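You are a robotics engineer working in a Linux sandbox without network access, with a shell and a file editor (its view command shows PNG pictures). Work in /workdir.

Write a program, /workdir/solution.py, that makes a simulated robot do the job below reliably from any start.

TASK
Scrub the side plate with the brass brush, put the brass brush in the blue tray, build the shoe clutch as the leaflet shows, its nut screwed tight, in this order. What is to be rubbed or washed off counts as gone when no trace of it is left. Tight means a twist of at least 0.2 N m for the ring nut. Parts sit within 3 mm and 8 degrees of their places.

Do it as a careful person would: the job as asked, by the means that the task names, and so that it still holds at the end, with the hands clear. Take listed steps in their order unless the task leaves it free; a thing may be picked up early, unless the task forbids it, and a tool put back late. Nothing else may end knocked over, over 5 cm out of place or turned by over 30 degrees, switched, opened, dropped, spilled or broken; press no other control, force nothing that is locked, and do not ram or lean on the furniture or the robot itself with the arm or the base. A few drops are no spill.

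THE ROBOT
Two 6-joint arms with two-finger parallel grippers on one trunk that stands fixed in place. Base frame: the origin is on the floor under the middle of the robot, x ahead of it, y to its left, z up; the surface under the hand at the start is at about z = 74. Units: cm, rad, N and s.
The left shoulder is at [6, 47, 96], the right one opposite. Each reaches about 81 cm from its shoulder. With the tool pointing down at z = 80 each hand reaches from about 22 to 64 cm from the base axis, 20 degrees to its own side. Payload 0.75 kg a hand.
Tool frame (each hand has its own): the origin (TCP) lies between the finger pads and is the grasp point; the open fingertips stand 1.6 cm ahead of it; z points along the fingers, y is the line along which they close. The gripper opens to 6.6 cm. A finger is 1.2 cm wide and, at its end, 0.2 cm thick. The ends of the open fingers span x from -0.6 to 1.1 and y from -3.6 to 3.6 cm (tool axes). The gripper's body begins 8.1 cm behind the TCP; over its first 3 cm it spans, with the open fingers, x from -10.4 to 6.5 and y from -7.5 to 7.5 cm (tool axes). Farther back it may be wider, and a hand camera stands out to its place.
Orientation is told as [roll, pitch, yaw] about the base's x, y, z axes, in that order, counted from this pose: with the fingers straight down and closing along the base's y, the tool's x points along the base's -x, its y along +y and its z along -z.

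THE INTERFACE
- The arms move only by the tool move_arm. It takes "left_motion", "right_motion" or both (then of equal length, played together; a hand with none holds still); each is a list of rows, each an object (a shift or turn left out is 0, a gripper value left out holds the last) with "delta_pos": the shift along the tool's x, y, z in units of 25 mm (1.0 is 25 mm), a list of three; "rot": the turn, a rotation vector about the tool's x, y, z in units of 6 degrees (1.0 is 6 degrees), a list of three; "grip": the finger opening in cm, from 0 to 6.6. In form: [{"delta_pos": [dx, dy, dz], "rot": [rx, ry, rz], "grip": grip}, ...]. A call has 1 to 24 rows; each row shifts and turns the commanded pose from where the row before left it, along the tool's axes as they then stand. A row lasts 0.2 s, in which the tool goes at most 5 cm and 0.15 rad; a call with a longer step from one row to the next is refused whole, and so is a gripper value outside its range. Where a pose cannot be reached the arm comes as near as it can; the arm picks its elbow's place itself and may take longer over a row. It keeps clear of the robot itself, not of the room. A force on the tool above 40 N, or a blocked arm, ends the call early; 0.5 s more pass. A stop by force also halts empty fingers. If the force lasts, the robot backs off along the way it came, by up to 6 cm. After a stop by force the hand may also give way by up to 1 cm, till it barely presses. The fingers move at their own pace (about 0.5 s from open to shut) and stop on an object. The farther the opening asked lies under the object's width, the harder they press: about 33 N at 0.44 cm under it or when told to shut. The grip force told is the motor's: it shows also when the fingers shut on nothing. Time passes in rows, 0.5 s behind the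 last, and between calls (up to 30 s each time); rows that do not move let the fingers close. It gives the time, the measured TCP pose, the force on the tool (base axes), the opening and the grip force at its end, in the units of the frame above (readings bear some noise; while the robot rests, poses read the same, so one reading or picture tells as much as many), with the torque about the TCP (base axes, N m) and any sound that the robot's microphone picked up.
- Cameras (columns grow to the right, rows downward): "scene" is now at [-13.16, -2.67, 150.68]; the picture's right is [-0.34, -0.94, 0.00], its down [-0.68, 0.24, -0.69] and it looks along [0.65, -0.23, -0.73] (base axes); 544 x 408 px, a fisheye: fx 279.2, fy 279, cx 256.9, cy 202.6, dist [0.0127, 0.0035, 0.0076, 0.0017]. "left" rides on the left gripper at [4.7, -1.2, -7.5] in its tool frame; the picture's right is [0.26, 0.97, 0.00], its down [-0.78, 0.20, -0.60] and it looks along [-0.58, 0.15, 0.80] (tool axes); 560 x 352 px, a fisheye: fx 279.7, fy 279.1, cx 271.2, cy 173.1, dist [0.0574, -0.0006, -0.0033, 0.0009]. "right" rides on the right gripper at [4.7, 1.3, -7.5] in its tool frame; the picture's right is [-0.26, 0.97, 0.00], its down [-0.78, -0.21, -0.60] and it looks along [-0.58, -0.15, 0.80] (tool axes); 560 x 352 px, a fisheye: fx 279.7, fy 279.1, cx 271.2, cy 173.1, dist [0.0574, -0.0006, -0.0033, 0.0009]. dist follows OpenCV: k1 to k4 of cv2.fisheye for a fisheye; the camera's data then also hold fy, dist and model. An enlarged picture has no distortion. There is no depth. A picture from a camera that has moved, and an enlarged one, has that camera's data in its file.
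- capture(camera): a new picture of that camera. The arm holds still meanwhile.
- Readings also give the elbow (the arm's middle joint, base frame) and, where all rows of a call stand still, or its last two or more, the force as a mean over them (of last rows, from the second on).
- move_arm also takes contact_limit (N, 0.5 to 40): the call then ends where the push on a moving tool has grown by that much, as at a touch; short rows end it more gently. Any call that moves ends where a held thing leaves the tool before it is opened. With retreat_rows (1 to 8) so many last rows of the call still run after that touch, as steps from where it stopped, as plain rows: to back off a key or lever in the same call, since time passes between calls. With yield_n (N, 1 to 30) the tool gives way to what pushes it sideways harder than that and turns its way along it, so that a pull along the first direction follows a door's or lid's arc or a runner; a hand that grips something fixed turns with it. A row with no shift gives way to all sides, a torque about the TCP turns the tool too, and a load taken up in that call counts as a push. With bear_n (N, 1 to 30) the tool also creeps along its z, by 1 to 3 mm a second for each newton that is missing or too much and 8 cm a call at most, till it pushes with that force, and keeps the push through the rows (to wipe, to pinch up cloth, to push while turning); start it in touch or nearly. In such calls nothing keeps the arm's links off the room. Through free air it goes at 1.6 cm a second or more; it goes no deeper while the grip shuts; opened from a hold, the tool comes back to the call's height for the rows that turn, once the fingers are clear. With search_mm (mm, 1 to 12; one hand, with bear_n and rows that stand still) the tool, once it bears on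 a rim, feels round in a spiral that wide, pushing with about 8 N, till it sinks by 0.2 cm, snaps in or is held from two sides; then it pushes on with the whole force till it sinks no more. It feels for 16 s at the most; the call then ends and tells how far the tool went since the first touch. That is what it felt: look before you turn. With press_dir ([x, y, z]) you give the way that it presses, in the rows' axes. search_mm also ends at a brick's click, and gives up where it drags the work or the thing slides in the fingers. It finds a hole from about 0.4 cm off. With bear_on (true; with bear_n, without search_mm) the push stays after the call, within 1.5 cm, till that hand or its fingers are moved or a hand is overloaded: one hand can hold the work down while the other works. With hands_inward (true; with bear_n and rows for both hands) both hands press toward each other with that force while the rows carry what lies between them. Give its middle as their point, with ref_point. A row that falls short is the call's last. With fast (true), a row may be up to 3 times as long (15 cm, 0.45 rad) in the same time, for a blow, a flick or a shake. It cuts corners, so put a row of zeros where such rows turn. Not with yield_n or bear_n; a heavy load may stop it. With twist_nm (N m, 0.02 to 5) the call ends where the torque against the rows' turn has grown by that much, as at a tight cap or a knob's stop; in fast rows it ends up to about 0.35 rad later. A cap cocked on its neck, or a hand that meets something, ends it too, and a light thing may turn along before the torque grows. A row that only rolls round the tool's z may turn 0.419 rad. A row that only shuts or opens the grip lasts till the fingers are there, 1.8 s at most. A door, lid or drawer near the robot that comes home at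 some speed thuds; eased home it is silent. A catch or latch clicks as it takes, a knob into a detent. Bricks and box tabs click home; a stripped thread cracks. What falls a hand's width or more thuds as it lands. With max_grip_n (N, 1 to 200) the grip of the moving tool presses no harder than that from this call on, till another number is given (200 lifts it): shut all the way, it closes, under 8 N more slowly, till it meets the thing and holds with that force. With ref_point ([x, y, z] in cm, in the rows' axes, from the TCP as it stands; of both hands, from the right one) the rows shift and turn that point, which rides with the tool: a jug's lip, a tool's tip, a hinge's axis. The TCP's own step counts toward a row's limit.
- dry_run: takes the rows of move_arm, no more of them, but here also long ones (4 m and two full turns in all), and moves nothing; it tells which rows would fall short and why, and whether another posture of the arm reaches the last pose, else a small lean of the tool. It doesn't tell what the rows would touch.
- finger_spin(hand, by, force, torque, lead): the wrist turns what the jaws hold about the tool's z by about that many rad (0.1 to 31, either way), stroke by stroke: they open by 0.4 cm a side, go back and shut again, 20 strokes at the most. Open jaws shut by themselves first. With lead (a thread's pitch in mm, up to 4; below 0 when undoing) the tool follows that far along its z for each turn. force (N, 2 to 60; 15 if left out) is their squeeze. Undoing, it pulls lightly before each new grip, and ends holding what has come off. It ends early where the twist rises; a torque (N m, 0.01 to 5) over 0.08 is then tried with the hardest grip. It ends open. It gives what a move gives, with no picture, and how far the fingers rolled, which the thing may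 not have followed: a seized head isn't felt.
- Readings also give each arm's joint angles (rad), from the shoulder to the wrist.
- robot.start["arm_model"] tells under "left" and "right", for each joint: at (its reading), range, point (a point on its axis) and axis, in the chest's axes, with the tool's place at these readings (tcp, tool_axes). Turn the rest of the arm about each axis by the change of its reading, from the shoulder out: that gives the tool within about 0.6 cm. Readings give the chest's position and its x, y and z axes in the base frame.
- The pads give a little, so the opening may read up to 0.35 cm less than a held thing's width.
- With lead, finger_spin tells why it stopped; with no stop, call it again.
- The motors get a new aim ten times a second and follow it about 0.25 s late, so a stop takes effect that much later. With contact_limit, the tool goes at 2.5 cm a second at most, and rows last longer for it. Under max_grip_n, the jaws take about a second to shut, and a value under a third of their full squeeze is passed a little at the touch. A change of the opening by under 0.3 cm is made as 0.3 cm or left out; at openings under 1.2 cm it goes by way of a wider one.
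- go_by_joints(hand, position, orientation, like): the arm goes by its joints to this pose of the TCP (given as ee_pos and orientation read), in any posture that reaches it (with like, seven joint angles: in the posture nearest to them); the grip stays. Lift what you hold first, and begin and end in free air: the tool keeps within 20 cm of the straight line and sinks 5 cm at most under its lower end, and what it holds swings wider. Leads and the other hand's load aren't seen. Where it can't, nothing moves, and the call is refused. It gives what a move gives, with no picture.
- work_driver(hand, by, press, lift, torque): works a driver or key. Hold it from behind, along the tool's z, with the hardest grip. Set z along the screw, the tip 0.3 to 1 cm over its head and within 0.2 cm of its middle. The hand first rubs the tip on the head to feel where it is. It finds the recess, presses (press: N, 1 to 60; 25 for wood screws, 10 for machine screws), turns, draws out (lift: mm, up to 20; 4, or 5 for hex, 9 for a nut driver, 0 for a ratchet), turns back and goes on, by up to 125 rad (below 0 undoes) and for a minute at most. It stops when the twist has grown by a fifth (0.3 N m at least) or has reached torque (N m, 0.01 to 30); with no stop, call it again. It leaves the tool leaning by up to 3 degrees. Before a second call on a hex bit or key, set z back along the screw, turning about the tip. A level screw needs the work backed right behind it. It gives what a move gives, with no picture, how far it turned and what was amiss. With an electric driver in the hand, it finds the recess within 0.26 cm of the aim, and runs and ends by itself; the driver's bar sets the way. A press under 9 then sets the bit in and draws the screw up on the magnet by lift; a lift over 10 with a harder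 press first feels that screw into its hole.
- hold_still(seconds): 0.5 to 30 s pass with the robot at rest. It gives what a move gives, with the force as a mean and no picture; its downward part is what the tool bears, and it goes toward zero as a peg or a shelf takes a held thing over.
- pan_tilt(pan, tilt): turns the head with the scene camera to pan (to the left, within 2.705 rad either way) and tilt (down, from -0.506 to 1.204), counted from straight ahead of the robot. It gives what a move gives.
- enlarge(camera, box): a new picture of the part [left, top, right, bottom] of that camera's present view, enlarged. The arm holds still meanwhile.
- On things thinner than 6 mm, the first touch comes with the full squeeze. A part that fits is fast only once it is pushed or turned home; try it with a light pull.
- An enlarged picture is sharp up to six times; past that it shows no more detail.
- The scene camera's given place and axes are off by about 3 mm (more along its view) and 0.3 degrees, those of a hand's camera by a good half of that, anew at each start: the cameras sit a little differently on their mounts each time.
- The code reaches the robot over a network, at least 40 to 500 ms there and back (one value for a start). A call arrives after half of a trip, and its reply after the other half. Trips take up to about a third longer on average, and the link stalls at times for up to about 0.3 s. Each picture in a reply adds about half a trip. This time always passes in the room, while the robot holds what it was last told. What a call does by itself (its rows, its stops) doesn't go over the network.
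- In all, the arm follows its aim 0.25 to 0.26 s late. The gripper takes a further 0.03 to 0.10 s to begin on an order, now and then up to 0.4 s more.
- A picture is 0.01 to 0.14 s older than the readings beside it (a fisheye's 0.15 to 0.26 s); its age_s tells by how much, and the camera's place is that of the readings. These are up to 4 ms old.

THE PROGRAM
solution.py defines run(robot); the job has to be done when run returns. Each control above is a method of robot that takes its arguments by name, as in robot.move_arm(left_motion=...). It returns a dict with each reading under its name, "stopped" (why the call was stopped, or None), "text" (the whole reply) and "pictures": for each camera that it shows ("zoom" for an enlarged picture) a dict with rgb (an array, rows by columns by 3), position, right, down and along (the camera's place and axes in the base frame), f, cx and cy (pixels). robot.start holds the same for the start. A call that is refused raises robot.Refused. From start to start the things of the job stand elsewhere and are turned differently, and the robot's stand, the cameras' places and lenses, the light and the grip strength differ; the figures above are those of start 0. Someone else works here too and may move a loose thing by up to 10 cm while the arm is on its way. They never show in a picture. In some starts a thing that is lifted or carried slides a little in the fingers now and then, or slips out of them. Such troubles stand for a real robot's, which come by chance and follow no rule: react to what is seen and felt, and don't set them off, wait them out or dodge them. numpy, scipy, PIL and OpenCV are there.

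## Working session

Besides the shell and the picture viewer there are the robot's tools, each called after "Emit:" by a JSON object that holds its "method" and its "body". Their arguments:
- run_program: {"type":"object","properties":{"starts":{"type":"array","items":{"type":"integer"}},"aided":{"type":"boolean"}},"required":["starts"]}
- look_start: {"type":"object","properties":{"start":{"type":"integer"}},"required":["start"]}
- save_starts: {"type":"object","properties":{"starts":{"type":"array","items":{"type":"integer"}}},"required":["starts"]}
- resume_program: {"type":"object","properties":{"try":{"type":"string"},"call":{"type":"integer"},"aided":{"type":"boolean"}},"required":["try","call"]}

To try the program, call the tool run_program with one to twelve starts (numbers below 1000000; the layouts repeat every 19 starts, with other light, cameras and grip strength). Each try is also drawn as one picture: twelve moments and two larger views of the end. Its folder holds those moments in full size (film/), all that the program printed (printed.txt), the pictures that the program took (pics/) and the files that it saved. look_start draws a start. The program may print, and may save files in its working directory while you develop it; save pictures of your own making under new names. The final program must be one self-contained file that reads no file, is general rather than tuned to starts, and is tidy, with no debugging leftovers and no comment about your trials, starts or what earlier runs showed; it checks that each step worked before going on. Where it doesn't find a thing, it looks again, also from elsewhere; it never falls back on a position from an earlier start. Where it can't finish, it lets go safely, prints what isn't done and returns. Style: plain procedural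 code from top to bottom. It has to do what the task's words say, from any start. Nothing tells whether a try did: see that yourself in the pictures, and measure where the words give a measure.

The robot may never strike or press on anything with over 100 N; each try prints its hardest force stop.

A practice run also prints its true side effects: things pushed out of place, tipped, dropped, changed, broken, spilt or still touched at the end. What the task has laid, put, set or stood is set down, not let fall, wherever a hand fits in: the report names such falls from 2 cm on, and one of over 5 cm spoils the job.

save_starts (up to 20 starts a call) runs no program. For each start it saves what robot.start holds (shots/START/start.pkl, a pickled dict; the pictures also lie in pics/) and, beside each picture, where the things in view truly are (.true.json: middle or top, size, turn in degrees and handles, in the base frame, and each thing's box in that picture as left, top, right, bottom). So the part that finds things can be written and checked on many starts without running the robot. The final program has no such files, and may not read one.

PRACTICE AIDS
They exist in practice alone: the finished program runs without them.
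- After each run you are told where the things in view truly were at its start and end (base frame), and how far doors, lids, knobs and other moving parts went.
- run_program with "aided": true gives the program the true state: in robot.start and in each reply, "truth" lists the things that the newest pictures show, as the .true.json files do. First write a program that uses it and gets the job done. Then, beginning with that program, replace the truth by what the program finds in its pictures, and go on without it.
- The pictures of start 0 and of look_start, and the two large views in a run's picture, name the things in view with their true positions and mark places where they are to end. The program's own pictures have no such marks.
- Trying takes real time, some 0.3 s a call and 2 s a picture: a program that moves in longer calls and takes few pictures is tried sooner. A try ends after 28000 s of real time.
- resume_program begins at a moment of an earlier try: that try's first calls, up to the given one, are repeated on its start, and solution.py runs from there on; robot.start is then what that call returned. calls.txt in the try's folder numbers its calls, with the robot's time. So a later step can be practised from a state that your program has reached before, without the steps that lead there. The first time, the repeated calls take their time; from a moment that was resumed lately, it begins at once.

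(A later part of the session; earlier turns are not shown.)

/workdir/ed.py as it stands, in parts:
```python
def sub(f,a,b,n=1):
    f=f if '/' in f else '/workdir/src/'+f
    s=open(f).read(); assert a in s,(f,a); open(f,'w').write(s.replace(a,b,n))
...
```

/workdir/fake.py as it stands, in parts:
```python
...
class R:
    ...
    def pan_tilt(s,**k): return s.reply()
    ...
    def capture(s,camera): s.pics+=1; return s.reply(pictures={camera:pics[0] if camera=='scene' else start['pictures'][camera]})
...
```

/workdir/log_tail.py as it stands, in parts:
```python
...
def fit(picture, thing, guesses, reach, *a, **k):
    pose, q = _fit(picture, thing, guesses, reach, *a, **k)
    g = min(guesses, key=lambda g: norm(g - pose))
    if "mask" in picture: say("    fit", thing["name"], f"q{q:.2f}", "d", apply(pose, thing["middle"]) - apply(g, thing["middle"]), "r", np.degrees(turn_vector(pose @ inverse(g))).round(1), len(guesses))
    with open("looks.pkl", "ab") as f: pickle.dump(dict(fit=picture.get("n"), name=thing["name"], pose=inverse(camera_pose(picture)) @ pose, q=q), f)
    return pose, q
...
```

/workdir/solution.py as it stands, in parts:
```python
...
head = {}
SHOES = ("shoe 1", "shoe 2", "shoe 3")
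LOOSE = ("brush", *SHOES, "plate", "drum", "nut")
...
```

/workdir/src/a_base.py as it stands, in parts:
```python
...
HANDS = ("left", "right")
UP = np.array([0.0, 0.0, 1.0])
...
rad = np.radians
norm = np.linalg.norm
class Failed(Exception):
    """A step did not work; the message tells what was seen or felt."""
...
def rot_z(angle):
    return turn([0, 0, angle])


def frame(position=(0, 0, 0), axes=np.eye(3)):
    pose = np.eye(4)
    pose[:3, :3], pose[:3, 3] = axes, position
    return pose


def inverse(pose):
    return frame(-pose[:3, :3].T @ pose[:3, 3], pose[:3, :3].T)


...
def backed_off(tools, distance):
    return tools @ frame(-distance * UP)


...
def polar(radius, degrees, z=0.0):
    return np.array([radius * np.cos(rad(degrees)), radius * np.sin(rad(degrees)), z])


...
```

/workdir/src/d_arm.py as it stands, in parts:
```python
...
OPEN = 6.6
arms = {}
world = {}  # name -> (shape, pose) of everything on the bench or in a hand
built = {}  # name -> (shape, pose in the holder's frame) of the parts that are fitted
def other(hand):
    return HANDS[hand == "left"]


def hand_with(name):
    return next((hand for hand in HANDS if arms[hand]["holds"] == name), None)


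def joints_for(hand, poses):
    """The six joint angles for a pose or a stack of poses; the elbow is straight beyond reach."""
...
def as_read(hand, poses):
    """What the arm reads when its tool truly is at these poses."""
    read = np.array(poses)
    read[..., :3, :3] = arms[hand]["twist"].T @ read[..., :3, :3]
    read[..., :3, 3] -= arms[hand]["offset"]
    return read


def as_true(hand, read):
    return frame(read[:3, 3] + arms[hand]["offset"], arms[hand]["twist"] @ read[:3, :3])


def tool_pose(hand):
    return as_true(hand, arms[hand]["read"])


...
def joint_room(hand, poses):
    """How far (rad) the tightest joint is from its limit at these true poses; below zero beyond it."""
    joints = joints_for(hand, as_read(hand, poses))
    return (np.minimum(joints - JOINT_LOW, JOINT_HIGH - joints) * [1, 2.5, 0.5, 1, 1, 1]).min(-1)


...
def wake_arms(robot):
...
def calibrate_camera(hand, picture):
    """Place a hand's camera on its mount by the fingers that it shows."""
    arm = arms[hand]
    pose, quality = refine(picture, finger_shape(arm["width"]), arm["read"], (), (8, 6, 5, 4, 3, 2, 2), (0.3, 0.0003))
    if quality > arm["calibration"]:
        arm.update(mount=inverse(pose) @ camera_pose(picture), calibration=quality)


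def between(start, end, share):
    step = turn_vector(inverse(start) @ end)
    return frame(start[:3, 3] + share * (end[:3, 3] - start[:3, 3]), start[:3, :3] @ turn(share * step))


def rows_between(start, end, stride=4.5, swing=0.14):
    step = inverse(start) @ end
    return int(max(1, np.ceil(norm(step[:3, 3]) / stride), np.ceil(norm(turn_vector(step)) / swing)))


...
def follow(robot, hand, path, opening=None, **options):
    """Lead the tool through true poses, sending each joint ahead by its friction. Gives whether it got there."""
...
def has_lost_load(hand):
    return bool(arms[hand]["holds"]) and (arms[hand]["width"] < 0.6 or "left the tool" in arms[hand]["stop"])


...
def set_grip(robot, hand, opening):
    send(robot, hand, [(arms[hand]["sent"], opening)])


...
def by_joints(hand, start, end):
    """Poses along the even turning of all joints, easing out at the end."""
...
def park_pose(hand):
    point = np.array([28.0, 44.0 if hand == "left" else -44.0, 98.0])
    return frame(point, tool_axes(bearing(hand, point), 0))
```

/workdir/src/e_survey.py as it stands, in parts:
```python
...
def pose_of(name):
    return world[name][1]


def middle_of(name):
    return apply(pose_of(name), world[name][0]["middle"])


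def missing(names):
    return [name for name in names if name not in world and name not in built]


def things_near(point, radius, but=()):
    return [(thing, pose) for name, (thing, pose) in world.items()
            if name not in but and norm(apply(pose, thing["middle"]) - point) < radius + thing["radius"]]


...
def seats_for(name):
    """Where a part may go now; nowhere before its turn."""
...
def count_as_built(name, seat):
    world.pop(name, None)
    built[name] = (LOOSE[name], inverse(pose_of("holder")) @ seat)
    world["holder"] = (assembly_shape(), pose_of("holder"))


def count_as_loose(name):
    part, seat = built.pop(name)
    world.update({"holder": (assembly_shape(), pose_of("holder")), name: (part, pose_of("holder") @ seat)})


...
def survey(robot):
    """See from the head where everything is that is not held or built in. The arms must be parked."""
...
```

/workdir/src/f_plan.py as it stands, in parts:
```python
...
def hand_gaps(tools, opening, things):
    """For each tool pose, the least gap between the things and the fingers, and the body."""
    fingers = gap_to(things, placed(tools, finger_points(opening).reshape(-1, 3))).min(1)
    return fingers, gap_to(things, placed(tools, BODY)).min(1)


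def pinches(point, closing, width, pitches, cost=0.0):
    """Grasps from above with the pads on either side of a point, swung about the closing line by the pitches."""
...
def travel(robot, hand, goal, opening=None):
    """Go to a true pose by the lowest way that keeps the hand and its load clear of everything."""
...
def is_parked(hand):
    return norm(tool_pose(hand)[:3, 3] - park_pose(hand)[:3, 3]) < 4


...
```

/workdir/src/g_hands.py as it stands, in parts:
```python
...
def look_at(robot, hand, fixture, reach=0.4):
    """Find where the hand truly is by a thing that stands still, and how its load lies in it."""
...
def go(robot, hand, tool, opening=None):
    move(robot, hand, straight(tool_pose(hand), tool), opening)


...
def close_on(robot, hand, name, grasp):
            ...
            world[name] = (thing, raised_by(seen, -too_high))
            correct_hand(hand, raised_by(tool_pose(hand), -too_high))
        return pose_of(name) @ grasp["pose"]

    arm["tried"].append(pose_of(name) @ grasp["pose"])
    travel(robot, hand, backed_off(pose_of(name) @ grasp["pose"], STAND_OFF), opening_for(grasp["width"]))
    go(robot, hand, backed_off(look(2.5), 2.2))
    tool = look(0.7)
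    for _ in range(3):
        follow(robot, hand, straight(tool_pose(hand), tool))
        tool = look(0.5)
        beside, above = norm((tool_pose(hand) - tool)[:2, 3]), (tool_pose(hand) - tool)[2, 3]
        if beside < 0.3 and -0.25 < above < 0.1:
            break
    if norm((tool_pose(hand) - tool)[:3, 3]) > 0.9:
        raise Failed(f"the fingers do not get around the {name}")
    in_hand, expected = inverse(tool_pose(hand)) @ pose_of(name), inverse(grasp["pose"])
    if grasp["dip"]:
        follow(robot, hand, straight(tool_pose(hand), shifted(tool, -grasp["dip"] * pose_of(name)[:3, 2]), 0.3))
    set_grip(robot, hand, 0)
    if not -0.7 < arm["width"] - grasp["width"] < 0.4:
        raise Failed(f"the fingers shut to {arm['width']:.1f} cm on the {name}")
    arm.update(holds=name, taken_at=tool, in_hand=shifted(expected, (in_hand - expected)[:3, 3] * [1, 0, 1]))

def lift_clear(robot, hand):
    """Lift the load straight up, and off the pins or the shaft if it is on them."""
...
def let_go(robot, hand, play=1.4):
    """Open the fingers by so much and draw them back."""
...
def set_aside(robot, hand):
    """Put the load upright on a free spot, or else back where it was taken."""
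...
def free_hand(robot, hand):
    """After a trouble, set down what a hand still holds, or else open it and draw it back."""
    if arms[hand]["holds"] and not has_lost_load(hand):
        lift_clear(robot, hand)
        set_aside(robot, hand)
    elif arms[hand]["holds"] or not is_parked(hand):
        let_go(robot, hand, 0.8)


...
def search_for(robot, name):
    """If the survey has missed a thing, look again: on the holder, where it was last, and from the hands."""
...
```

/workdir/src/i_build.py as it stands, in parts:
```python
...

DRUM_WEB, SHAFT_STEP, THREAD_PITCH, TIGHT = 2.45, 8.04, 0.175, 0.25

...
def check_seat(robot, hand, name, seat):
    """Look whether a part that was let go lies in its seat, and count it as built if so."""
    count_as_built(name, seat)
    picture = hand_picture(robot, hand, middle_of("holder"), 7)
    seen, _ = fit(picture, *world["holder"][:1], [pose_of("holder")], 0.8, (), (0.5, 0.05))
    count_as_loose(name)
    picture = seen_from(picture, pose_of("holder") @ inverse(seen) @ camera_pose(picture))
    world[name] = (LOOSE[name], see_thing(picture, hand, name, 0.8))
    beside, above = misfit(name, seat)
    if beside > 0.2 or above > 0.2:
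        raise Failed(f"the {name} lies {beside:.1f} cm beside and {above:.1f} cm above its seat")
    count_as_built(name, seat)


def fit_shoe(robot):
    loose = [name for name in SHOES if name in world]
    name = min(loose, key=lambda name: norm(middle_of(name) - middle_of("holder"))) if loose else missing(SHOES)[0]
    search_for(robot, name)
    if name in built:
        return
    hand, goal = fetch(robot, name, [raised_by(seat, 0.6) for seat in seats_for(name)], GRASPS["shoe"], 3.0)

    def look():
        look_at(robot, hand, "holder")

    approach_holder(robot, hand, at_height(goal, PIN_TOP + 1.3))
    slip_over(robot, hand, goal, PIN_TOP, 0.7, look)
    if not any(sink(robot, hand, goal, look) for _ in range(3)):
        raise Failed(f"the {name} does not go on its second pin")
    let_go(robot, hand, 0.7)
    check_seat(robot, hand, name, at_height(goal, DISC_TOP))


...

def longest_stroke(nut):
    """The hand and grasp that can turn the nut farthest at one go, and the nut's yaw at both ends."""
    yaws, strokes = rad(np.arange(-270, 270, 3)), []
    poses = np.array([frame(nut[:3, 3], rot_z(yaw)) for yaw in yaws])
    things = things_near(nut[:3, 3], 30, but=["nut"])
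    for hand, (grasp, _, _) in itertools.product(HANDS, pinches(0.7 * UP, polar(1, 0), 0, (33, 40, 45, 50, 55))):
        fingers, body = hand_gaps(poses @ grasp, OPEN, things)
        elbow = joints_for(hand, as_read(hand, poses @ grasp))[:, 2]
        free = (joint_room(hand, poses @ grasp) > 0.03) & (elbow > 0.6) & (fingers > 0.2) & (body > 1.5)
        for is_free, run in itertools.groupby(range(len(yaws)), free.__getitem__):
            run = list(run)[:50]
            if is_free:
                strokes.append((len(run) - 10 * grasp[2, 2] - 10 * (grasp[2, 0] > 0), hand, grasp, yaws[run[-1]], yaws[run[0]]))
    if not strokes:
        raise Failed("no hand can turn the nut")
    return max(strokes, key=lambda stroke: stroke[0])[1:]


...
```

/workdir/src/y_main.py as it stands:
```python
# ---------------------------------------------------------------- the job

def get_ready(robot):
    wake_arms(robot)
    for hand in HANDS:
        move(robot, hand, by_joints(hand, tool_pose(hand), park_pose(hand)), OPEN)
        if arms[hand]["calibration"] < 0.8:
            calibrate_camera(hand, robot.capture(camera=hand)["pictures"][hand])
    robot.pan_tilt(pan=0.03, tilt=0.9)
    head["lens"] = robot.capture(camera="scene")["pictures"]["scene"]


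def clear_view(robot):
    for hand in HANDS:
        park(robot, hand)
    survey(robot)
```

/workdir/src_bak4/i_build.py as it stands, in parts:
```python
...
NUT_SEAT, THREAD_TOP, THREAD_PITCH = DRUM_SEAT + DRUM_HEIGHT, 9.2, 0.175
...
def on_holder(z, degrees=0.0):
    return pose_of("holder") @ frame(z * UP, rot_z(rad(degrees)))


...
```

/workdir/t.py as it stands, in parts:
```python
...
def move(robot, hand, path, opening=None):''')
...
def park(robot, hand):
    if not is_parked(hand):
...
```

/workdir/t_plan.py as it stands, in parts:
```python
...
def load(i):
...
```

```bash
cd /workdir; ls runs/009_start8; cat runs/009_start8/printed.txt | tail -20; cat exp2.py; grep -n "nut" runs/009_start8/log.txt | tail -5; tail -90 runs/009_start8/log.txt | cut -c1-260
```

```text
calls.txt
film
film.png
log.txt
looks.pkl
pics
printed.txt
solution.py
import traceback
def attempt(robot, f, *a):
    say("=====", f.__name__)
    try: f(robot, *a); say("OK", f.__name__); return True
    except Exception as e:
        say("FAILED", f.__name__, traceback.format_exc()[-500:] if not isinstance(e, Failed) else e)
        return False
def tell(robot, *names):
    r = robot.capture(camera="scene")
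    say("truth", [(t["name"][:12], t.get("centre"), t.get("yaw"), t.get("tilt")) for t in r.get("truth", []) if any(n in t["name"] for n in names)])
def scrubbed(robot, hand):
    look_at(robot, hand, "plate", .8); say("bristles", apply(inverse(pose_of("plate")) @ pose_of("brush"), [(4.6, 0, 0), (8.1, 0, 0)]).ravel())
def lift_plate(robot):
    _, hand, grasp, pose, _ = plan_move("plate", [on_holder(PIN_TOP - 0.35, a) for a in (0, 120, 240)], GRASPS["plate"], 6.0)
    take(robot, hand, "plate", grasp)
    put_down(robot, hand, max((s for s in free_spots("plate")), key=lambda s: joint_room(hand, s @ grasp["pose"]) - .01 * norm(s[:3, 3] - pose_of("plate")[:3, 3])) @ frame(.4 * UP))
def flat_plate(robot):
    G = grasp_table(*(wall_pinches(a, 1.87, 4.8, 0.2, 0.15, 0) for a in range(0, 360, 15))); G = some(G, G["pose"][:, 2, 2] < -.999)
    hand, k = max(((h, k) for h in HANDS for k in range(len(G["cost"]))), key=lambda o: grasp_ease(o[0], "plate", raised_by(pose_of("plate"), .5), some(G, [o[1]]))[0])
    use_hand(robot, hand); g = some(G, k); g["pose"] = raised_by(g["pose"], -.15); take(robot, hand, "plate", g)
    put_down(robot, hand, pose_of("board") @ frame(PLATE_STAND, rot_z(rad(30))))
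def run(robot):
    robot = Spy(robot); key = round(robot.start["left_ee_pos"][0], 2); which, opts = WHICH[key]; SCRUB.update(opts)
    get_ready(robot); survey(robot)
    for step in which:
        if not attempt(robot, globals()[step]): break
        if step not in ("scrub_plate", "fit_nut") and not attempt(robot, clear_view): break
        if step in ("fit_drum", "fit_nut", "screw_nut"): tell(robot, "drum", "nut", "holder")
853:[534 794]     fit nut q0.70 d [-0.08  0.03 -0.02] r [-0.5 -0.   1. ] 1
861:[540 805]     fit nut q0.68 d [-0.05  0.04 -0.05] r [-0.2 -0.1  0.4] 1
869:[546 817]     fit nut q0.71 d [-0.16  0.04 -0.03] r [-0.4 -0.   0.7] 1
876:[550 825] OK screw_nut
884:[556 829] truth [('clutch drum', [53.3, 3.1, 81.0], 10.0, 0), ('ring nut', [53.3, 3.1, 84.0], 150.0, 0)]
[489 704]     hand l off [ 0.26  0.34 -0.68] twist [-2.2  2.3  2.4] band [ 6. 30. 13.  8. 12.  9.]
[491 711]   move l 14 to [53.52  3.03 85.36] by [-0.02  0.95 -1.57] err [ 0.03 -0.1   0.12] dq -2* -0 -4 3* -1 -21* F [-16.  10.   3.] w2.69 e0.66 tz0.23 
[492 711]     fit nut q0.68 d [ 0.01  0.03 -0.05] r [-0.2  0.1  0.4] 1
[492 711]     fit holder q0.88 d [0.03 0.03 0.  ] r [0. 0. 0.] 1
[492 711]     hand l off [ 0.68 -0.1   0.65] twist [-3.   2.5  2.4] band [ 6. 30. 13.  8. 12.  9.]
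[492 711]     misfit z8.20 [ 0.03 -0.08 -0.04] r [0.2 0.  0.6]
[494 716]   move l 14 to [53.03  2.49 85.51] by [-0.   -0.91  1.55] err [ 0.06 -0.01 -0.11] dq -0* 6 -8 2* 4 -1* F [-12.  18.   1.] w4.58 e0.60 tz-0.05 
[495 716]     fit holder q0.81 d [-0.01  0.02 -0.03] r [ 0.1 -0.1  0.1] 1
[495 716]     hand l off [ 0.28  0.33 -0.64] twist [-2.3  2.4  2.3] band [ 6. 30. 13.  8. 12.  9.]
[497 723]   move l 14 to [53.52  3.03 85.36] by [-0.02  0.99 -1.42] err [-0.02  0.04  0.06] dq -0* -8 14 -3* -10 -14* F [-16.  10.   3.] w2.69 e0.68 tz0.26 
[498 723]     fit nut q0.70 d [-0.14  0.03  0.01] r [-0.2  0.2  0.4] 1
[498 723]     fit holder q0.88 d [-0.02 -0.02 -0.01] r [-0.1  0.   0.1] 1
[498 723]     hand l off [ 0.7  -0.09  0.66] twist [-2.9  2.4  2.3] band [ 6. 30. 13.  8. 12.  9.]
[498 723]     misfit z8.20 [ 0.03 -0.08 -0.04] r [ 0.2 -0.   0.7]
[500 728]   move l 14 to [53.03  2.49 85.51] by [-0.06 -1.06  1.56] err [-0.03  0.08  0.02] dq 1* -3 5 -2* -1 3* F [-12.  17.   2.] w4.58 e0.62 tz-0.06 
[501 728]     fit holder q0.81 d [0.01 0.01 0.04] r [-0.1 -0.  -0.1] 1
[501 728]     hand l off [ 0.27  0.31 -0.68] twist [-2.2  2.4  2.4] band [ 6. 30. 13.  8. 12.  9.]
[503 735]   move l 14 to [53.52  3.03 85.36] by [ 0.04  0.99 -1.5 ] err [ 0.01 -0.23  0.11] dq -4* 4 -11 4* 2 -25* F [-15.  10.   3.] w2.69 e0.66 tz0.23 
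[504 735]     fit nut q0.67 d [ 0.09  0.04 -0.1 ] r [-0.3  0.1  0.5] 1
[504 735]     fit holder q0.89 d [ 0.02  0.02 -0.01] r [ 0.   0.  -0.3] 1
[504 735]     hand l off [ 0.68 -0.11  0.67] twist [-3.   2.4  2.6] band [ 6. 30. 13.  8. 12.  9.]
[504 735]     misfit z8.20 [ 0.03 -0.11 -0.05] r [ 0.1 -0.   0.9]
[506 740]   move l 14 to [53.03  2.49 85.5 ] by [-0.08 -0.87  1.63] err [ 0.   -0.17  0.  ] dq -3* 10 -18 1* 10 0* F [-10.  14.   1.] w4.58 e0.60 tz-0.07 
[507 740]     fit holder q0.82 d [-0.03 -0.03 -0.01] r [-0.1  0.  -0.2] 1
[507 740]     hand l off [ 0.3   0.33 -0.67] twist [-2.1  2.4  2.7] band [ 6. 30. 13.  8. 12.  9.]
[509 747]   move l 14 to [53.52  3.03 85.35] by [ 0.05  1.03 -1.48] err [-0.01 -0.1   0.1 ] dq -3* -4 3 6* -6 -28* F [-16.  10.   3.] w2.69 e0.66 tz0.22 
[510 747]     fit nut q0.69 d [-0.05  0.04 -0.06] r [-0.4 -0.2  0.7] 1
[510 747]     fit holder q0.88 d [ 0.   -0.    0.02] r [-0.1 -0.1 -0. ] 1
[510 747]     hand l off [ 0.69 -0.12  0.65] twist [-2.9  2.5  2.6] band [ 6. 30. 13.  8. 12.  9.]
[510 747]     misfit z8.20 [ 0.03 -0.09 -0.04] r [ 0.1 -0.   0.9]
[512 752]   move l 14 to [53.03  2.49 85.51] by [-0.24 -1.07  1.4 ] err [0.   0.04 0.03] dq 2* -6 9 -4* -7 3* F [-12.  16.   2.] w4.58 e0.63 tz-0.09 
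[513 752]     fit holder q0.80 d [0.   0.01 0.01] r [0.1 0.1 0.2] 1
[513 752]     hand l off [ 0.29  0.34 -0.68] twist [-2.2  2.3  2.4] band [ 6. 30. 13.  8. 12.  9.]
[515 759]   move l 14 to [53.52  3.03 85.36] by [ 0.03  0.98 -1.54] err [ 0.01 -0.05  0.13] dq -2* -2 -3 8* 1 -29* F [-16.   9.   3.] w2.69 e0.66 tz0.17 
[516 759]     fit nut q0.69 d [-0.06  0.03  0.04] r [-0.2 -0.2  0.5] 1
[516 759]     fit holder q0.88 d [-0.    0.01 -0.01] r [0.2 0.1 0.2] 1
[516 759]     hand l off [ 0.68 -0.1   0.66] twist [-3.1  2.4  2.4] band [ 6. 30. 13.  8. 12.  9.]
[516 759]     misfit z8.20 [ 0.03 -0.1  -0.05] r [-0.1  0.   0.7]
[518 764]   move l 14 to [53.03  2.49 85.51] by [-0.04 -1.    1.61] err [ 0.11 -0.03  0.03] dq 0* 5 -8 3* 2 0* F [-12.  17.   2.] w4.58 e0.61 tz-0.07 
[519 764]     fit holder q0.81 d [-0.    0.   -0.01] r [-0.  -0.1 -0.4] 1
[519 764]     hand l off [ 0.31  0.33 -0.67] twist [-2.2  2.4  2.9] band [ 6. 30. 13.  8. 12.  9.]
[521 770]   move l 14 to [53.52  3.03 85.36] by [-0.05  0.99 -1.55] err [0.02 0.02 0.11] dq -1* -5 4 5* -4 -30* F [-16.  11.   3.] w2.69 e0.67 tz0.26 
[522 770]     fit nut q0.71 d [-0.11  0.04  0.04] r [-0.5 -0.3  0.8] 1
[522 770]     fit holder q0.88 d [ 0.03  0.01 -0.  ] r [-0.1 -0.1 -0.1] 1
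[522 770]     hand l off [ 0.67 -0.12  0.66] twist [-3.   2.5  2.5] band [ 6. 30. 13.  8. 12.  9.]
[522 770]     misfit z8.20 [ 0.03 -0.1  -0.05] r [-0.  -0.   1.1]
[524 775]   move l 14 to [53.03  2.49 85.51] by [-0.04 -1.07  1.44] err [-0.08 -0.02  0.01] dq -2* -0 1 1* 2 -3* F [-12.  17.   2.] w4.58 e0.63 tz-0.05 
[525 775]     fit holder q0.81 d [ 0.04  0.01 -0.01] r [0.  0.1 0.5] 1
[525 775]     hand l off [ 0.26  0.33 -0.66] twist [-2.2  2.4  2.4] band [ 6. 30. 13.  8. 12.  9.]
[527 782]   move l 14 to [53.52  3.03 85.36] by [ 0.18  1.03 -1.49] err [-0.01 -0.01  0.09] dq -2* -5 5 6* -4 -33* F [-17.  10.   3.] w2.69 e0.67 tz0.31 
[528 782]     fit nut q0.71 d [-0.12  0.03  0.03] r [-0.4 -0.1  0.7] 1
[528 782]     fit holder q0.88 d [-0.03  0.   -0.01] r [0.1 0.1 0.2] 1
[528 782]     hand l off [ 0.68 -0.12  0.67] twist [-3.1  2.4  2.3] band [ 6. 30. 13.  8. 12.  9.]
[528 782]     misfit z8.20 [ 0.03 -0.1  -0.05] r [0.1 0.  1. ]
[530 787]   move l 14 to [53.03  2.49 85.5 ] by [-0.11 -1.07  1.48] err [ 0.02  0.01 -0.05] dq 1* 1 -2 -2* 0 8* F [-13.  17.   1.] w4.58 e0.61 tz-0.05 
[531 787]     fit holder q0.81 d [-0.03  0.01  0.01] r [ 0.  -0.  -0.1] 1
[531 787]     hand l off [ 0.29  0.32 -0.67] twist [-2.3  2.4  2.5] band [ 6. 30. 13.  8. 12.  9.]
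[533 794]   move l 14 to [53.52  3.03 85.35] by [-0.    0.99 -1.49] err [ 0.   -0.04  0.09] dq -1* -2 1 2* -2 -35* F [-16.  10.   3.] w2.69 e0.67 tz0.25 
[534 794]     fit nut q0.70 d [-0.08  0.03 -0.02] r [-0.5 -0.   1. ] 1
[534 794]     fit holder q0.87 d [-0. -0. -0.] r [-0.1 -0.  -0. ] 1
[534 794]     hand l off [ 0.69 -0.12  0.67] twist [-3.   2.4  2.4] band [ 6. 30. 13.  8. 12.  9.]
[534 794]     misfit z8.20 [ 0.02 -0.09 -0.04] r [0.1 0.1 1.1]
[536 799]   move l 14 to [53.03  2.49 85.51] by [-0.06 -0.98  1.65] err [-0.09  0.02  0.06] dq -0* -7 10 -3* -4 -8* F [-11.  17.   2.] w4.58 e0.63 tz-0.09 
[537 799]     fit holder q0.82 d [-0.02 -0.   -0.02] r [-0.2  0.1 -0.3] 1
[537 799]     hand l off [ 0.3   0.3  -0.65] twist [-2.1  2.3  2.8] band [ 6. 30. 13.  8. 12.  9.]
[539 805]   move l 14 to [53.52  3.03 85.36] by [ 0.16  0.98 -1.55] err [ 0.   -0.11  0.08] dq -3* 0 -4 7* -1 -26* F [-16.  10.   3.] w2.69 e0.66 tz0.29 
[540 805]     fit nut q0.68 d [-0.05  0.04 -0.05] r [-0.2 -0.1  0.4] 1
[540 805]     fit holder q0.87 d [0.   0.   0.01] r [ 0.1  0.  -0.3] 1
[540 805]     hand l off [ 0.68 -0.12  0.66] twist [-3.1  2.4  2.6] band [ 6. 30. 13.  8. 12.  9.]
[540 805]     misfit z8.20 [ 0.03 -0.11 -0.05] r [0.1 0.1 1. ]
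[542 811]   move l 14 to [53.03  2.49 85.5 ] by [-0.14 -0.97  1.56] err [ 0.07 -0.01 -0.12] dq 0* 3 -1 4* -3 -2* F [-11.  16.   1.] w4.58 e0.63 tz-0.05 
[543 811]     fit holder q0.80 d [ 0.01  0.   -0.01] r [ 0.1 -0.1  0.4] 1
[543 811]     hand l off [ 0.3   0.32 -0.64] twist [-2.2  2.4  2.4] band [ 6. 30. 13.  8. 12.  9.]
[545 817]   move l 14 to [53.52  3.03 85.35] by [ 0.02  0.98 -1.34] err [-0.01  0.02  0.05] dq 0* -1 1 1* 1 -21* F [-16.   9.   1.] w2.69 e0.66 tz0.26 
[546 817]     fit nut q0.71 d [-0.16  0.04 -0.03] r [-0.4 -0.   0.7] 1
[546 817]     fit holder q0.88 d [-0.01  0.    0.02] r [-0.1 -0.   0.2] 1
[546 817]     hand l off [ 0.7  -0.13  0.64] twist [-2.9  2.5  2.4] band [ 6. 30. 13.  8. 12.  9.]
[546 817]     misfit z8.20 [ 0.03 -0.09 -0.05] r [0.2 0.  0.4]
[548 822]   move l 14 to [53.03  2.49 85.5 ] by [-0.05 -1.    1.53] err [ 0.03 -0.02  0.05] dq -0* 5 -11 -0* 8 4* F [-12.  16.   0.] w4.58 e0.61 tz-0.05 
[548 822] let_go left 0.4
[550 825]   move l 3 to [50.87  2.11 88.76] by [-2.23 -0.37  3.18] err [-0.08  0.07 -0.13] dq 0 -1* 4* -4* 1 -2 F [ 15. -20.  -4.] w4.99 e0.67 tz-0.19 
[550 825] OK screw_nut
[550 825] ===== clear_view
[550 825] park left
[551 829]   move l 15 to [28. 44. 98.] by [-22.79  41.82   9.37] err [-0.54  0.03 -0.16] dq 2* -33 29 -6 -17 -10* F [ 7. -2.  2.] w4.99 e2.10 tz-0.04 
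[551 829] park right
[551 829] survey
[555 829]    -> survey {'board': ([47.9, 2.6, 75.2], 0), 'holder': ([53.5, 2.7, 79.2], 0), 'tray': ([53.4, 25.0, 76.1], 0), 'brush': ([34.4, -4.6, 76.4], 17)} cpu0.8
[555 829] OK clear_view
[556 829] truth [('clutch drum', [53.3, 3.1, 81.0], 10.0, 0), ('ring nut', [53.3, 3.1, 84.0], 150.0, 0)]
```

```bash
cd /workdir; cat ed.py; python3 - <<'EOF'
from ed import *
f='src/i_build.py'
s=open(f).read()
s=s.replace('''fit(picture, *world["holder"][:1], [pose_of("holder")], 0.8, (), (0.5, 0.05))''','''fit(picture, world["holder"][0], [pose_of("holder")], 0.8, (), (0.5, 0.05))''')
s=s.replace('''def fit_shoe(robot):
    loose = [name for name in SHOES if name in world]
    name = min(loose, key=lambda name: norm(middle_of(name) - middle_of("holder"))) if loose else missing(SHOES)[0]
    search_for(robot, name)
    if name in built:
        return
''','''def fit_shoe(robot, name):
''')
i=s.index('def longest_stroke')
s=s[:i]+'''def fit_next_part(robot):
    wanted = [name for name in LOOSE if name not in built and seats_for(name)]
    name = min(wanted, key=lambda name: norm(middle_of(name) - middle_of("holder")) if name in world else np.inf)
    search_for(robot, name)
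    if name in SHOES and name not in built:
        fit_shoe(robot, name)
    elif name not in built:
        {"plate": fit_plate, "drum": fit_drum, "nut": fit_nut}[name](robot)


def longest_stroke(nut):
    """The hand and grasp that can turn the nut farthest at one go, and the nut's yaw at both ends."""
    yaws, strokes = rad(np.arange(-270, 270, 3)), []
    poses = np.array([frame(nut[:3, 3], rot_z(yaw)) for yaw in yaws])
    things = things_near(nut[:3, 3], 30, but=["nut"])
    for hand, (grasp, _, _) in itertools.product(HANDS, pinches(0.7 * UP, polar(1, 0), 0, (33, 40, 45, 50, 55))):
        fingers, body = hand_gaps(poses @ grasp, OPEN, things)
        elbow = joints_for(hand, as_read(hand, poses @ grasp))[:, 2]
        free = (joint_room(hand, poses @ grasp) > 0.03) & (elbow > 0.6) & (fingers > 0.2) & (body > 1.5)
        for is_free, run in itertools.groupby(range(len(yaws)), free.__getitem__):
            run = list(run)[:50]
            if is_free and len(run) > 5:
                strokes.append((len(run) - 10 * grasp[2, 2] - 10 * (grasp[2, 0] > 0), hand, grasp, yaws[run[-1]], yaws[run[0]]))
    if not strokes:
        raise Failed("no hand can turn the nut")
    return max(strokes, key=lambda stroke: stroke[0])[1:]


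def turn_nut_down(robot, heights):
    """Turn the nut stroke by stroke about its own axis till it is tight, noting its height after each stroke."""
    hand, grasp, first, last = longest_stroke(on_holder(NUT_SEAT))
    arm, advance, errors = arms[hand], THREAD_PITCH * (first - last) / (2 * np.pi), {}

    def tool(yaw, rise=0.0):
        return frame(on_holder(heights[-1] + rise)[:3, 3], rot_z(yaw)) @ grasp

    def swing(yaw, rise):
        """The way round the nut from here to one end of the stroke; the arm's error differs from end to end."""
        arm.update(errors.get(yaw, {}))
        start, end = arm["read"] @ inverse(grasp), as_read(hand, tool(yaw, rise)) @ inverse(grasp)
        count = rows_between(start, end, swing=0.135)
        return [as_true(hand, between(start, end, k / count) @ grasp) for k in range(1, count + 1)]

    def look(yaw=None):
        look_at(robot, hand, "holder", 0.6 if yaw in errors else 2.0)
        if yaw is not None:
            errors[yaw] = dict(offset=arm["offset"], twist=arm["twist"])

    park(robot, other(hand))
    travel(robot, hand, backed_off(tool(first), 3.0), NUT_OPENING)
    look()
    go(robot, hand, tool(first, 0.8))
    look(first)
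    move(robot, hand, swing(last, 0.8))
    look(last)
    strokes_at_seat = 0
    for stroke in range(int(2.5 / advance)):
        move(robot, hand, swing(first, 0.0))
        for _ in range(3):
            look(first)
            if norm((tool_pose(hand) - tool(first))[:3, 3]) < 0.2:
                break
            follow(robot, hand, [tool(first)])
        set_grip(robot, hand, 0)
        if not 2.2 < arm["width"] < 3.1:
            raise Failed(f"the fingers shut to {arm['width']:.1f} cm on the nut")
        arm.update(holds="nut", in_hand=inverse(grasp), taken_at=tool(first))
        near_seat = heights[-1] < NUT_SEAT + 0.25
        free = follow(robot, hand, swing(last, -advance - 0.1), twist_nm=TIGHT if near_seat else 2 * TIGHT)
        resists = "twist" in arm["stop"] or "torque" in arm["stop"]
        look(last if free else None)
        heights.append((pose_of("nut") - pose_of("holder"))[2, 3])
        if stroke * advance > 0.4 and min(heights[-3:]) > THREAD_TOP - 0.1:
            raise Failed("the nut does not take the thread")
        arm["holds"] = None
        set_grip(robot, hand, NUT_OPENING)
        strokes_at_seat += heights[-1] < NUT_SEAT + 0.1
        if heights[-1] < NUT_SEAT + 0.1 and (resists or strokes_at_seat * advance > 0.3):
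            return let_go(robot, hand, 0.4)
    raise Failed("the nut does not come down on the drum")


def screw_nut(robot):
    """While it is turned the nut counts as loose; after a trouble it stays so unless it has taken the thread."""
    heights = [built["nut"][1][2, 3]]
    count_as_loose("nut")
    try:
        turn_nut_down(robot, heights)
        done.add("tightening")
    finally:
        if np.median(heights[-3:]) < THREAD_TOP - 0.15:
            if hand_with("nut"):
                arms[hand_with("nut")]["holds"] = None
            count_as_built("nut", on_holder(np.median(heights[-3:])))
'''
s=s.replace('DRUM_WEB, SHAFT_STEP, THREAD_PITCH, TIGHT = 2.45, 8.04, 0.175, 0.25','DRUM_WEB, SHAFT_STEP, THREAD_PITCH, NUT_OPENING = 2.45, 8.04, 0.175, 4.6\nTIGHT = 0.25  # N m')
open(f,'w').write(s)

sub('src/g_hands.py','''    if arms[hand]["holds"] and not has_lost_load(hand):
        lift_clear(robot, hand)
        set_aside(robot, hand)
    elif arms[hand]["holds"] or not is_parked(hand):
        let_go(robot, hand, 0.8)
''','''    for _ in range(3):
        if arms[hand]["holds"] and not has_lost_load(hand):
            with contextlib.suppress(Failed):
                lift_clear(robot, hand)
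                return set_aside(robot, hand)
    if arms[hand]["holds"] or not is_parked(hand):
        let_go(robot, hand, 0.8)
''')
open('src/y_main.py','w').write('''# ---------------------------------------------------------------- the job

STEPS = (("scrubbing the side plate", scrub_plate, lambda: "scrubbing" in done),
         ("putting the brush in the tray", stow_brush, brush_is_in_tray),
         ("fitting the parts", fit_next_part, lambda: len(built) == 6),
         ("screwing the nut tight", screw_nut, lambda: "tightening" in done))


def steps_left():
    return [(title, step) for title, step, is_done in STEPS if not is_done()]


def get_ready(robot):
    for hand in HANDS:
        move(robot, hand, by_joints(hand, tool_pose(hand), park_pose(hand)), OPEN)
        if arms[hand]["calibration"] < 0.8:
            calibrate_camera(hand, robot.capture(camera=hand)["pictures"][hand])
    robot.pan_tilt(pan=0.03, tilt=0.9)
    head["lens"] = robot.capture(camera="scene")["pictures"]["scene"]


def clear_hands(robot):
    for hand in HANDS:
        free_hand(robot, hand)
    for hand in HANDS:
        park(robot, hand)


def run(robot):
    """Look over the bench and do the first step that is not done, again and again; after a trouble, clear the hands first."""
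    wake_arms(robot)
    troubles, went_well = 0, True
    for _ in range(40):
        try:
            if not head:
                get_ready(robot)
            if not went_well:
                clear_hands(robot)
            if not hand_with("brush"):
                for hand in HANDS:
                    park(robot, hand)
                survey(robot)
            if not steps_left() or troubles > 15:
                break
            steps_left()[0][1](robot)
            went_well = True
            for arm in arms.values():
                arm["tried"].clear()
        except (Failed, robot.Refused) as trouble:
            print("Trouble:", trouble)
            troubles, went_well = troubles + 1, False
    else:
        with contextlib.suppress(Failed, robot.Refused):
            clear_hands(robot)
    if scrubbing["owed"].any() and "scrubbing" in done:
        print("Not sure: the side plate may still show a trace of rust.")
    print("Not done: " + ", ".join(title for title, _ in steps_left()) + "." if steps_left() else "The job is done.")
''')
EOF
grep -h "  !" runs/009_*/log.txt | cut -c1-330 | sed 's/^\[[0-9 ]*\]//' | sed 's/[0-9.-]\+/N/g' | sort | uniq -c | sort -rn | head -20
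```

```text
def sub(f,a,b,n=1):
    f=f if '/' in f else '/workdir/src/'+f
    s=open(f).read(); assert a in s,(f,a); open(f,'w').write(s.replace(a,b,n))
def cut(f,first,nxt,new):
    f='/workdir/src/'+f; s=open(f).read(); a=s.index(first); b=s.index(nxt,a+1) if nxt else len(s); open(f,'w').write(s[:a]+new+s[b:])
     60    ! move_arm None stops so far: N, the hardest at N N
      2    ! move_arm stopped in row N (left hand): the force on the tool passed its limit at N N (the readings are from after the stop); the commanded pose is now the measured one stops so far: N, the hardest at N N | stopped in row N (left hand): the force on the tool passed its limit at N N (the readings are from after th
      1    ! move_arm stopped in row N (right hand): the held thing left the tool; the commanded pose is now the measured one stopped in row N (right hand): the held thing left the tool; the commanded pose is now the measured one
      1    ! move_arm stopped in row N (left hand): the held thing left the tool; the commanded pose is now the measured one stopped in row N (left hand): the held thing left the tool; the commanded pose is now the measured one
      1    ! move_arm stopped in row N (left hand): the force on the tool passed its limit at N N (the readings are from after the stop); the commanded pose is now the measured one stops so far: N, the hardest at N N | stopped in row N (left hand): the force on the tool passed its limit at N N (the readings are from after 
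```

```bash
cd /workdir; python3 - <<'EOF'
import json,glob
f=sorted(glob.glob('shots/1/pics/*scene*.true.json')+glob.glob('shots/1/*scene*.true.json'))[0]
d=json.load(open(f)); 
for t in (d if isinstance(d,list) else d.get('things',d)): print(str(t)[:230])
EOF
cat t_survey.py; cat t_plan.py; cat dev.py | head -60
```

```text
{'name': 'brass brush', 'centre': [37.3, 1.4, 76.9], 'size': [17.0, 1.6, 3.2], 'yaw': -26.0, 'tilt': 23, 'foot_top_z': [73.5, 80.2], 'box': [248, 251, 278, 297]}
{'name': 'side plate', 'centre': [38.0, 12.6, 76.7], 'size': [9.6, 9.5, 0.2], 'yaw': -90.0, 'tilt': 0, 'foot_top_z': [76.6, 76.8], 'box': [213, 258, 243, 284]}
{'name': 'tin', 'top': [53.1, 20.2, 75.6], 'size': [6.2, 19.9], 'yaw': -90.0}
{'name': 'clutch shoe', 'centre': [57.2, -15.9, 75.9], 'size': [4.9, 6.1, 1.5], 'yaw': 37.0, 'tilt': 0, 'foot_top_z': [75.2, 76.7], 'box': [308, 224, 318, 240]}
{'name': 'clutch shoe', 'centre': [39.7, -9.6, 75.9], 'size': [4.9, 6.1, 1.5], 'yaw': 172.0, 'tilt': 0, 'foot_top_z': [75.2, 76.7], 'box': [288, 263, 308, 278]}
{'name': 'clutch shoe', 'centre': [30.6, -28.3, 75.5], 'size': [4.9, 6.1, 1.5], 'yaw': -50.0, 'tilt': 26, 'foot_top_z': [73.1, 77.8], 'box': [345, 289, 369, 302]}
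{'name': 'clutch drum', 'centre': [43.3, -29.9, 77.3], 'size': [10.8, 10.8, 4.8], 'yaw': 163.0, 'tilt': 10, 'foot_top_z': [73.8, 80.8], 'box': [339, 247, 372, 278]}
{'name': 'ring nut', 'centre': [52.3, 8.1, 75.8], 'size': [2.8, 2.8, 1.2], 'yaw': 89.0, 'tilt': 0, 'foot_top_z': [75.2, 76.4], 'box': [243, 235, 251, 244]}
{'name': 'blue tray', 'centre': [53.1, 20.2, 76.1], 'size': [6.8, 20.5, 1.8], 'yaw': -90.0, 'tilt': 0, 'foot_top_z': [75.2, 77.0], 'box': [198, 214, 227, 260]}
{'name': 'shoe clutch board', 'centre': [47.8, -2.0, 75.4], 'size': [52.0, 32.0, 2.8], 'yaw': -90.0, 'tilt': 0, 'foot_top_z': [74.0, 76.8], 'box': [190, 217, 357, 296]}
{'name': 'drive plate on its holder', 'centre': [53.3, -2.0, 80.1], 'size': [14.0, 14.0, 9.8], 'yaw': -90.0, 'tilt': 0, 'foot_top_z': [75.2, 85.0], 'box': [254, 219, 296, 255]}
{'name': 'orange washing basket', 'centre': [69.2, 39.4, 78.2], 'size': [23.0, 30.0, 8.5], 'yaw': -90.0, 'tilt': 0, 'foot_top_z': [74.0, 82.5], 'box': [135, 184, 208, 235]}
from dev import *
import json,dev,os
SAME={13:None,16:None,17:None}
def fake(pics,count):
    def z(robot,camera,lens,point,radius):
        count.append(1)
        if radius>40: return pics[1]
        return min(pics[1:],key=lambda p:np.abs(project(p,point)-272).max() if p is not pics[1] else 272-radius*p['f']/100*.8)
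    return z
ims=[]
for i in [int(a) for a in sys.argv[1:]]:
    fs=sorted(glob.glob(f'runs/00[67]_start{i}/log.pkl'))
    if not fs: continue
    L=pickle.load(open(fs[-1],'rb')); pics=[e.get('pic',e) for e in L]
    s=pickle.load(open(f'shots/{i}/start.pkl','rb'))
    class R: start=s
    wake_arms(R); count=[]
    world.clear(); last_seen.clear(); head['lens']=pics[0]; dev.zoom=fake(pics,count); t0=time.time(); survey(None); t1=time.time(); n1=len(count); survey(None)
    T=json.load(open(f'shots/{i}/pics/000_scene.true.json'))['things']; out=[]
    for n,(th,pose) in world.items():
        if n in('surroundings','board'): continue
        key=dict(plate='side plate',tray='blue tray',shoe='clutch shoe').get(th['name'],th['name'])
        cen=apply(pose,dict(shoe=(2.4,1.8,.75),drum=(0,0,2.4),brush=(0,0,1.6),holder=(0,0,4.9)).get(th['name'],th['middle']))
        c=[t for t in T if key in t['name'] and 'centre' in t and 'goal' not in t['name'] and 'board' not in t['name']]
        if not c: out.append(n+' ?'); continue
        t=min(c,key=lambda t:norm(cen-t['centre'])); d=norm(cen-t['centre'])
        dy=np.degrees(wrap(yaw_of(pose)-rad(t['yaw']+90*(n in('tray','holder'))),th['period'] or 2*np.pi)) if th['period']!=0 else 0; dt=np.degrees(lean_of(pose))-t['tilt']
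        if d>.7 or abs(dy)>3 or abs(dt)>3: out.append(f"{n} d{d:.1f} y{dy:.0f} t{dt:.0f}")
    print(i,f'{t1-t0:.0f}s+{time.time()-t1:.0f}s',n1,len(count)-n1,'missing',missing(LOOSE),out)
    ims.append(overlay(pics[1],[w for n,w in world.items() if n!='surroundings'],k=2)[300:820])
sheet(ims,cols=3,size=640)
from dev import *
import dev,json,os
def load(i):
    world.clear(); built.clear()
    s=pickle.load(open(f'shots/{i}/start.pkl','rb'))
    class R: start=s
    wake_arms(R)
    T=json.load(open(f'shots/{i}/pics/000_scene.true.json'))['things']
    f=sorted(glob.glob(f'runs/00[67]_start{i}/log.pkl'))[-1]; pics=[e.get('pic',e) for e in pickle.load(open(f,'rb'))]
    def z(robot,camera,lens,point,radius):
        if radius>40: return pics[1]
        return min(pics[1:],key=lambda p:np.abs(project(p,point)-272).max() if p is not pics[1] else 272-radius*p['f']/100*.8)
    head['lens']=pics[0]; dev.zoom=z; survey(None)
def desc(name,p):
    m,h,g,to,fin=p; T=to@g['pose']; P=pose_of(name)@g['pose']
    pit=lambda T:f"{np.degrees(np.arccos(-T[2,2])):.0f}{'f' if T[2,0]>.1 else ''}"
    return f"{h[0]} {m:.2f} p{pit(P)}>{pit(T)}"+('' if fin else f" via({to[0,3]:.0f},{to[1,3]:.0f})")
def sim(name,goals,grasps,rise,hands=HANDS):
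    out=[]
    for k in range(3):
        p=plan_move(name,goals,grasps,rise,hands)
        if p[0]<-.6: out.append('FAIL'); break
        out.append(desc(name,p)); world[name]=(world[name][0],p[3])
        if p[4]: break
    else: out.append('LOOP')
    return name+': '+', '.join(out)
if __name__=='__main__':
  for i in [int(a) for a in sys.argv[1:]]:
    load(i); H=pose_of('holder'); t0=time.time(); out=[]; world.pop('brush')
    for k,n in enumerate(SHOES):
        out.append(sim(n,[H@frame(3.9*UP,rot_z(rad(120*k)))],GRASPS['shoe'],3.0)); world[n]=(SHOE,H@frame(DISC_TOP*UP,rot_z(rad(120*k))))
    out.append(sim('plate',[H@frame(5.3*UP,rot_z(rad(120*k))) for k in range(3)],GRASPS['plate'],6.0))
    out.append(sim('drum',[H@frame(3.4*UP,rot_z(rad(a))) for a in range(0,360,10)],GRASPS['drum'],7.5))
    out.append(sim('nut',[H@posed_at(NUT,8.8*UP,rot_z(rad(a))@w) for a in range(0,360,10) for w in (UPRIGHT,OVERTURNED)],GRASPS['nut'],2.5))
    print(i,f'{time.time()-t0:.0f}s',' | '.join(out))
import glob,pickle,sys,time
for f in sorted(glob.glob('/workdir/src/[a-y]_*.py')): exec(compile(open(f).read(),f,'exec'))
def overlay(pic,items,k=1.5,others=()):
    im=cv2.resize(np.ascontiguousarray(pic['rgb']),None,fx=k,fy=k,interpolation=cv2.INTER_CUBIC)
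    for j,(thing,pose) in enumerate(items):
        E=visible_edges(pic,thing,pose,[x for i,x in enumerate(items) if i!=j]+list(others))
        for u in project(pic,apply(pose,E[:,:3])): cv2.circle(im,(int((u[0]+.5)*k*8-4),int((u[1]+.5)*k*8-4)),8,[(0,255,0),(255,255,0),(0,255,255),(255,0,255)][j%4],-1,cv2.LINE_AA,3)
    return im
def sheet(ims,out='/workdir/v/a.png',cols=3,size=560):
    ims=[cv2.resize(im,(size,int(size*im.shape[0]/im.shape[1])),interpolation=cv2.INTER_AREA) for im in ims]
    h=max(i.shape[0] for i in ims); W=np.zeros((h*((len(ims)+cols-1)//cols),size*cols,3),np.uint8)
    for j,im in enumerate(ims): W[j//cols*h:j//cols*h+im.shape[0],j%cols*size:j%cols*size+size]=im
    cv2.imwrite(out,W[...,::-1])
def label(im,text):
    im=np.ascontiguousarray(im).copy(); cv2.putText(im,text,(5,24),0,im.shape[1]/900,(255,255,0),2); return im
def rpose(r,h): return frame(r[h+'_ee_pos'],Rotation.from_euler('xyz',r[h+'_orientation']).as_matrix()@TOOL_DOWN)
np.set_printoptions(precision=2,suppress=True,linewidth=160)
def looks(run):
    L={}; f=open(f'/workdir/runs/{run}/looks.pkl','rb')
    while True:
        try: r=pickle.load(f)
        except EOFError: break
        if 'pic' in r:
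            r['pic']['rgb']=cv2.imdecode(r['pic']['jpg'],1); r['fits']=[]; L[r['n']]=r
        elif r['fit'] in L: L[r['fit']]['fits'].append((r['name'],camera_pose(L[r['fit']]['pic'])@r['pose'],r['q']))
    return L
SH=dict(holder=HOLDER,shoe=SHOE,plate=PLATE,drum=DRUM,nut=NUT,brush=BRUSH,tray=TRAY,board=BOARD,surroundings=SURROUNDINGS)
def show(run,ns,cols=3,size=560,fits=True):
    L=looks(run); ims=[]
    for n in ns:
        r=L[n]; best={}
        for nm,p,q in r['fits']:
            if q>=best.get(nm,(0,0))[1]: best[nm]=(p,q)
        ims.append(label(overlay(r['pic'],[(SH[nm],p) for nm,(p,q) in best.items()] if fits else []),f"{n} "+" ".join(f"{nm} {q:.2f}" for nm,(p,q) in best.items())))
    sheet(ims,cols=cols,size=size)
```

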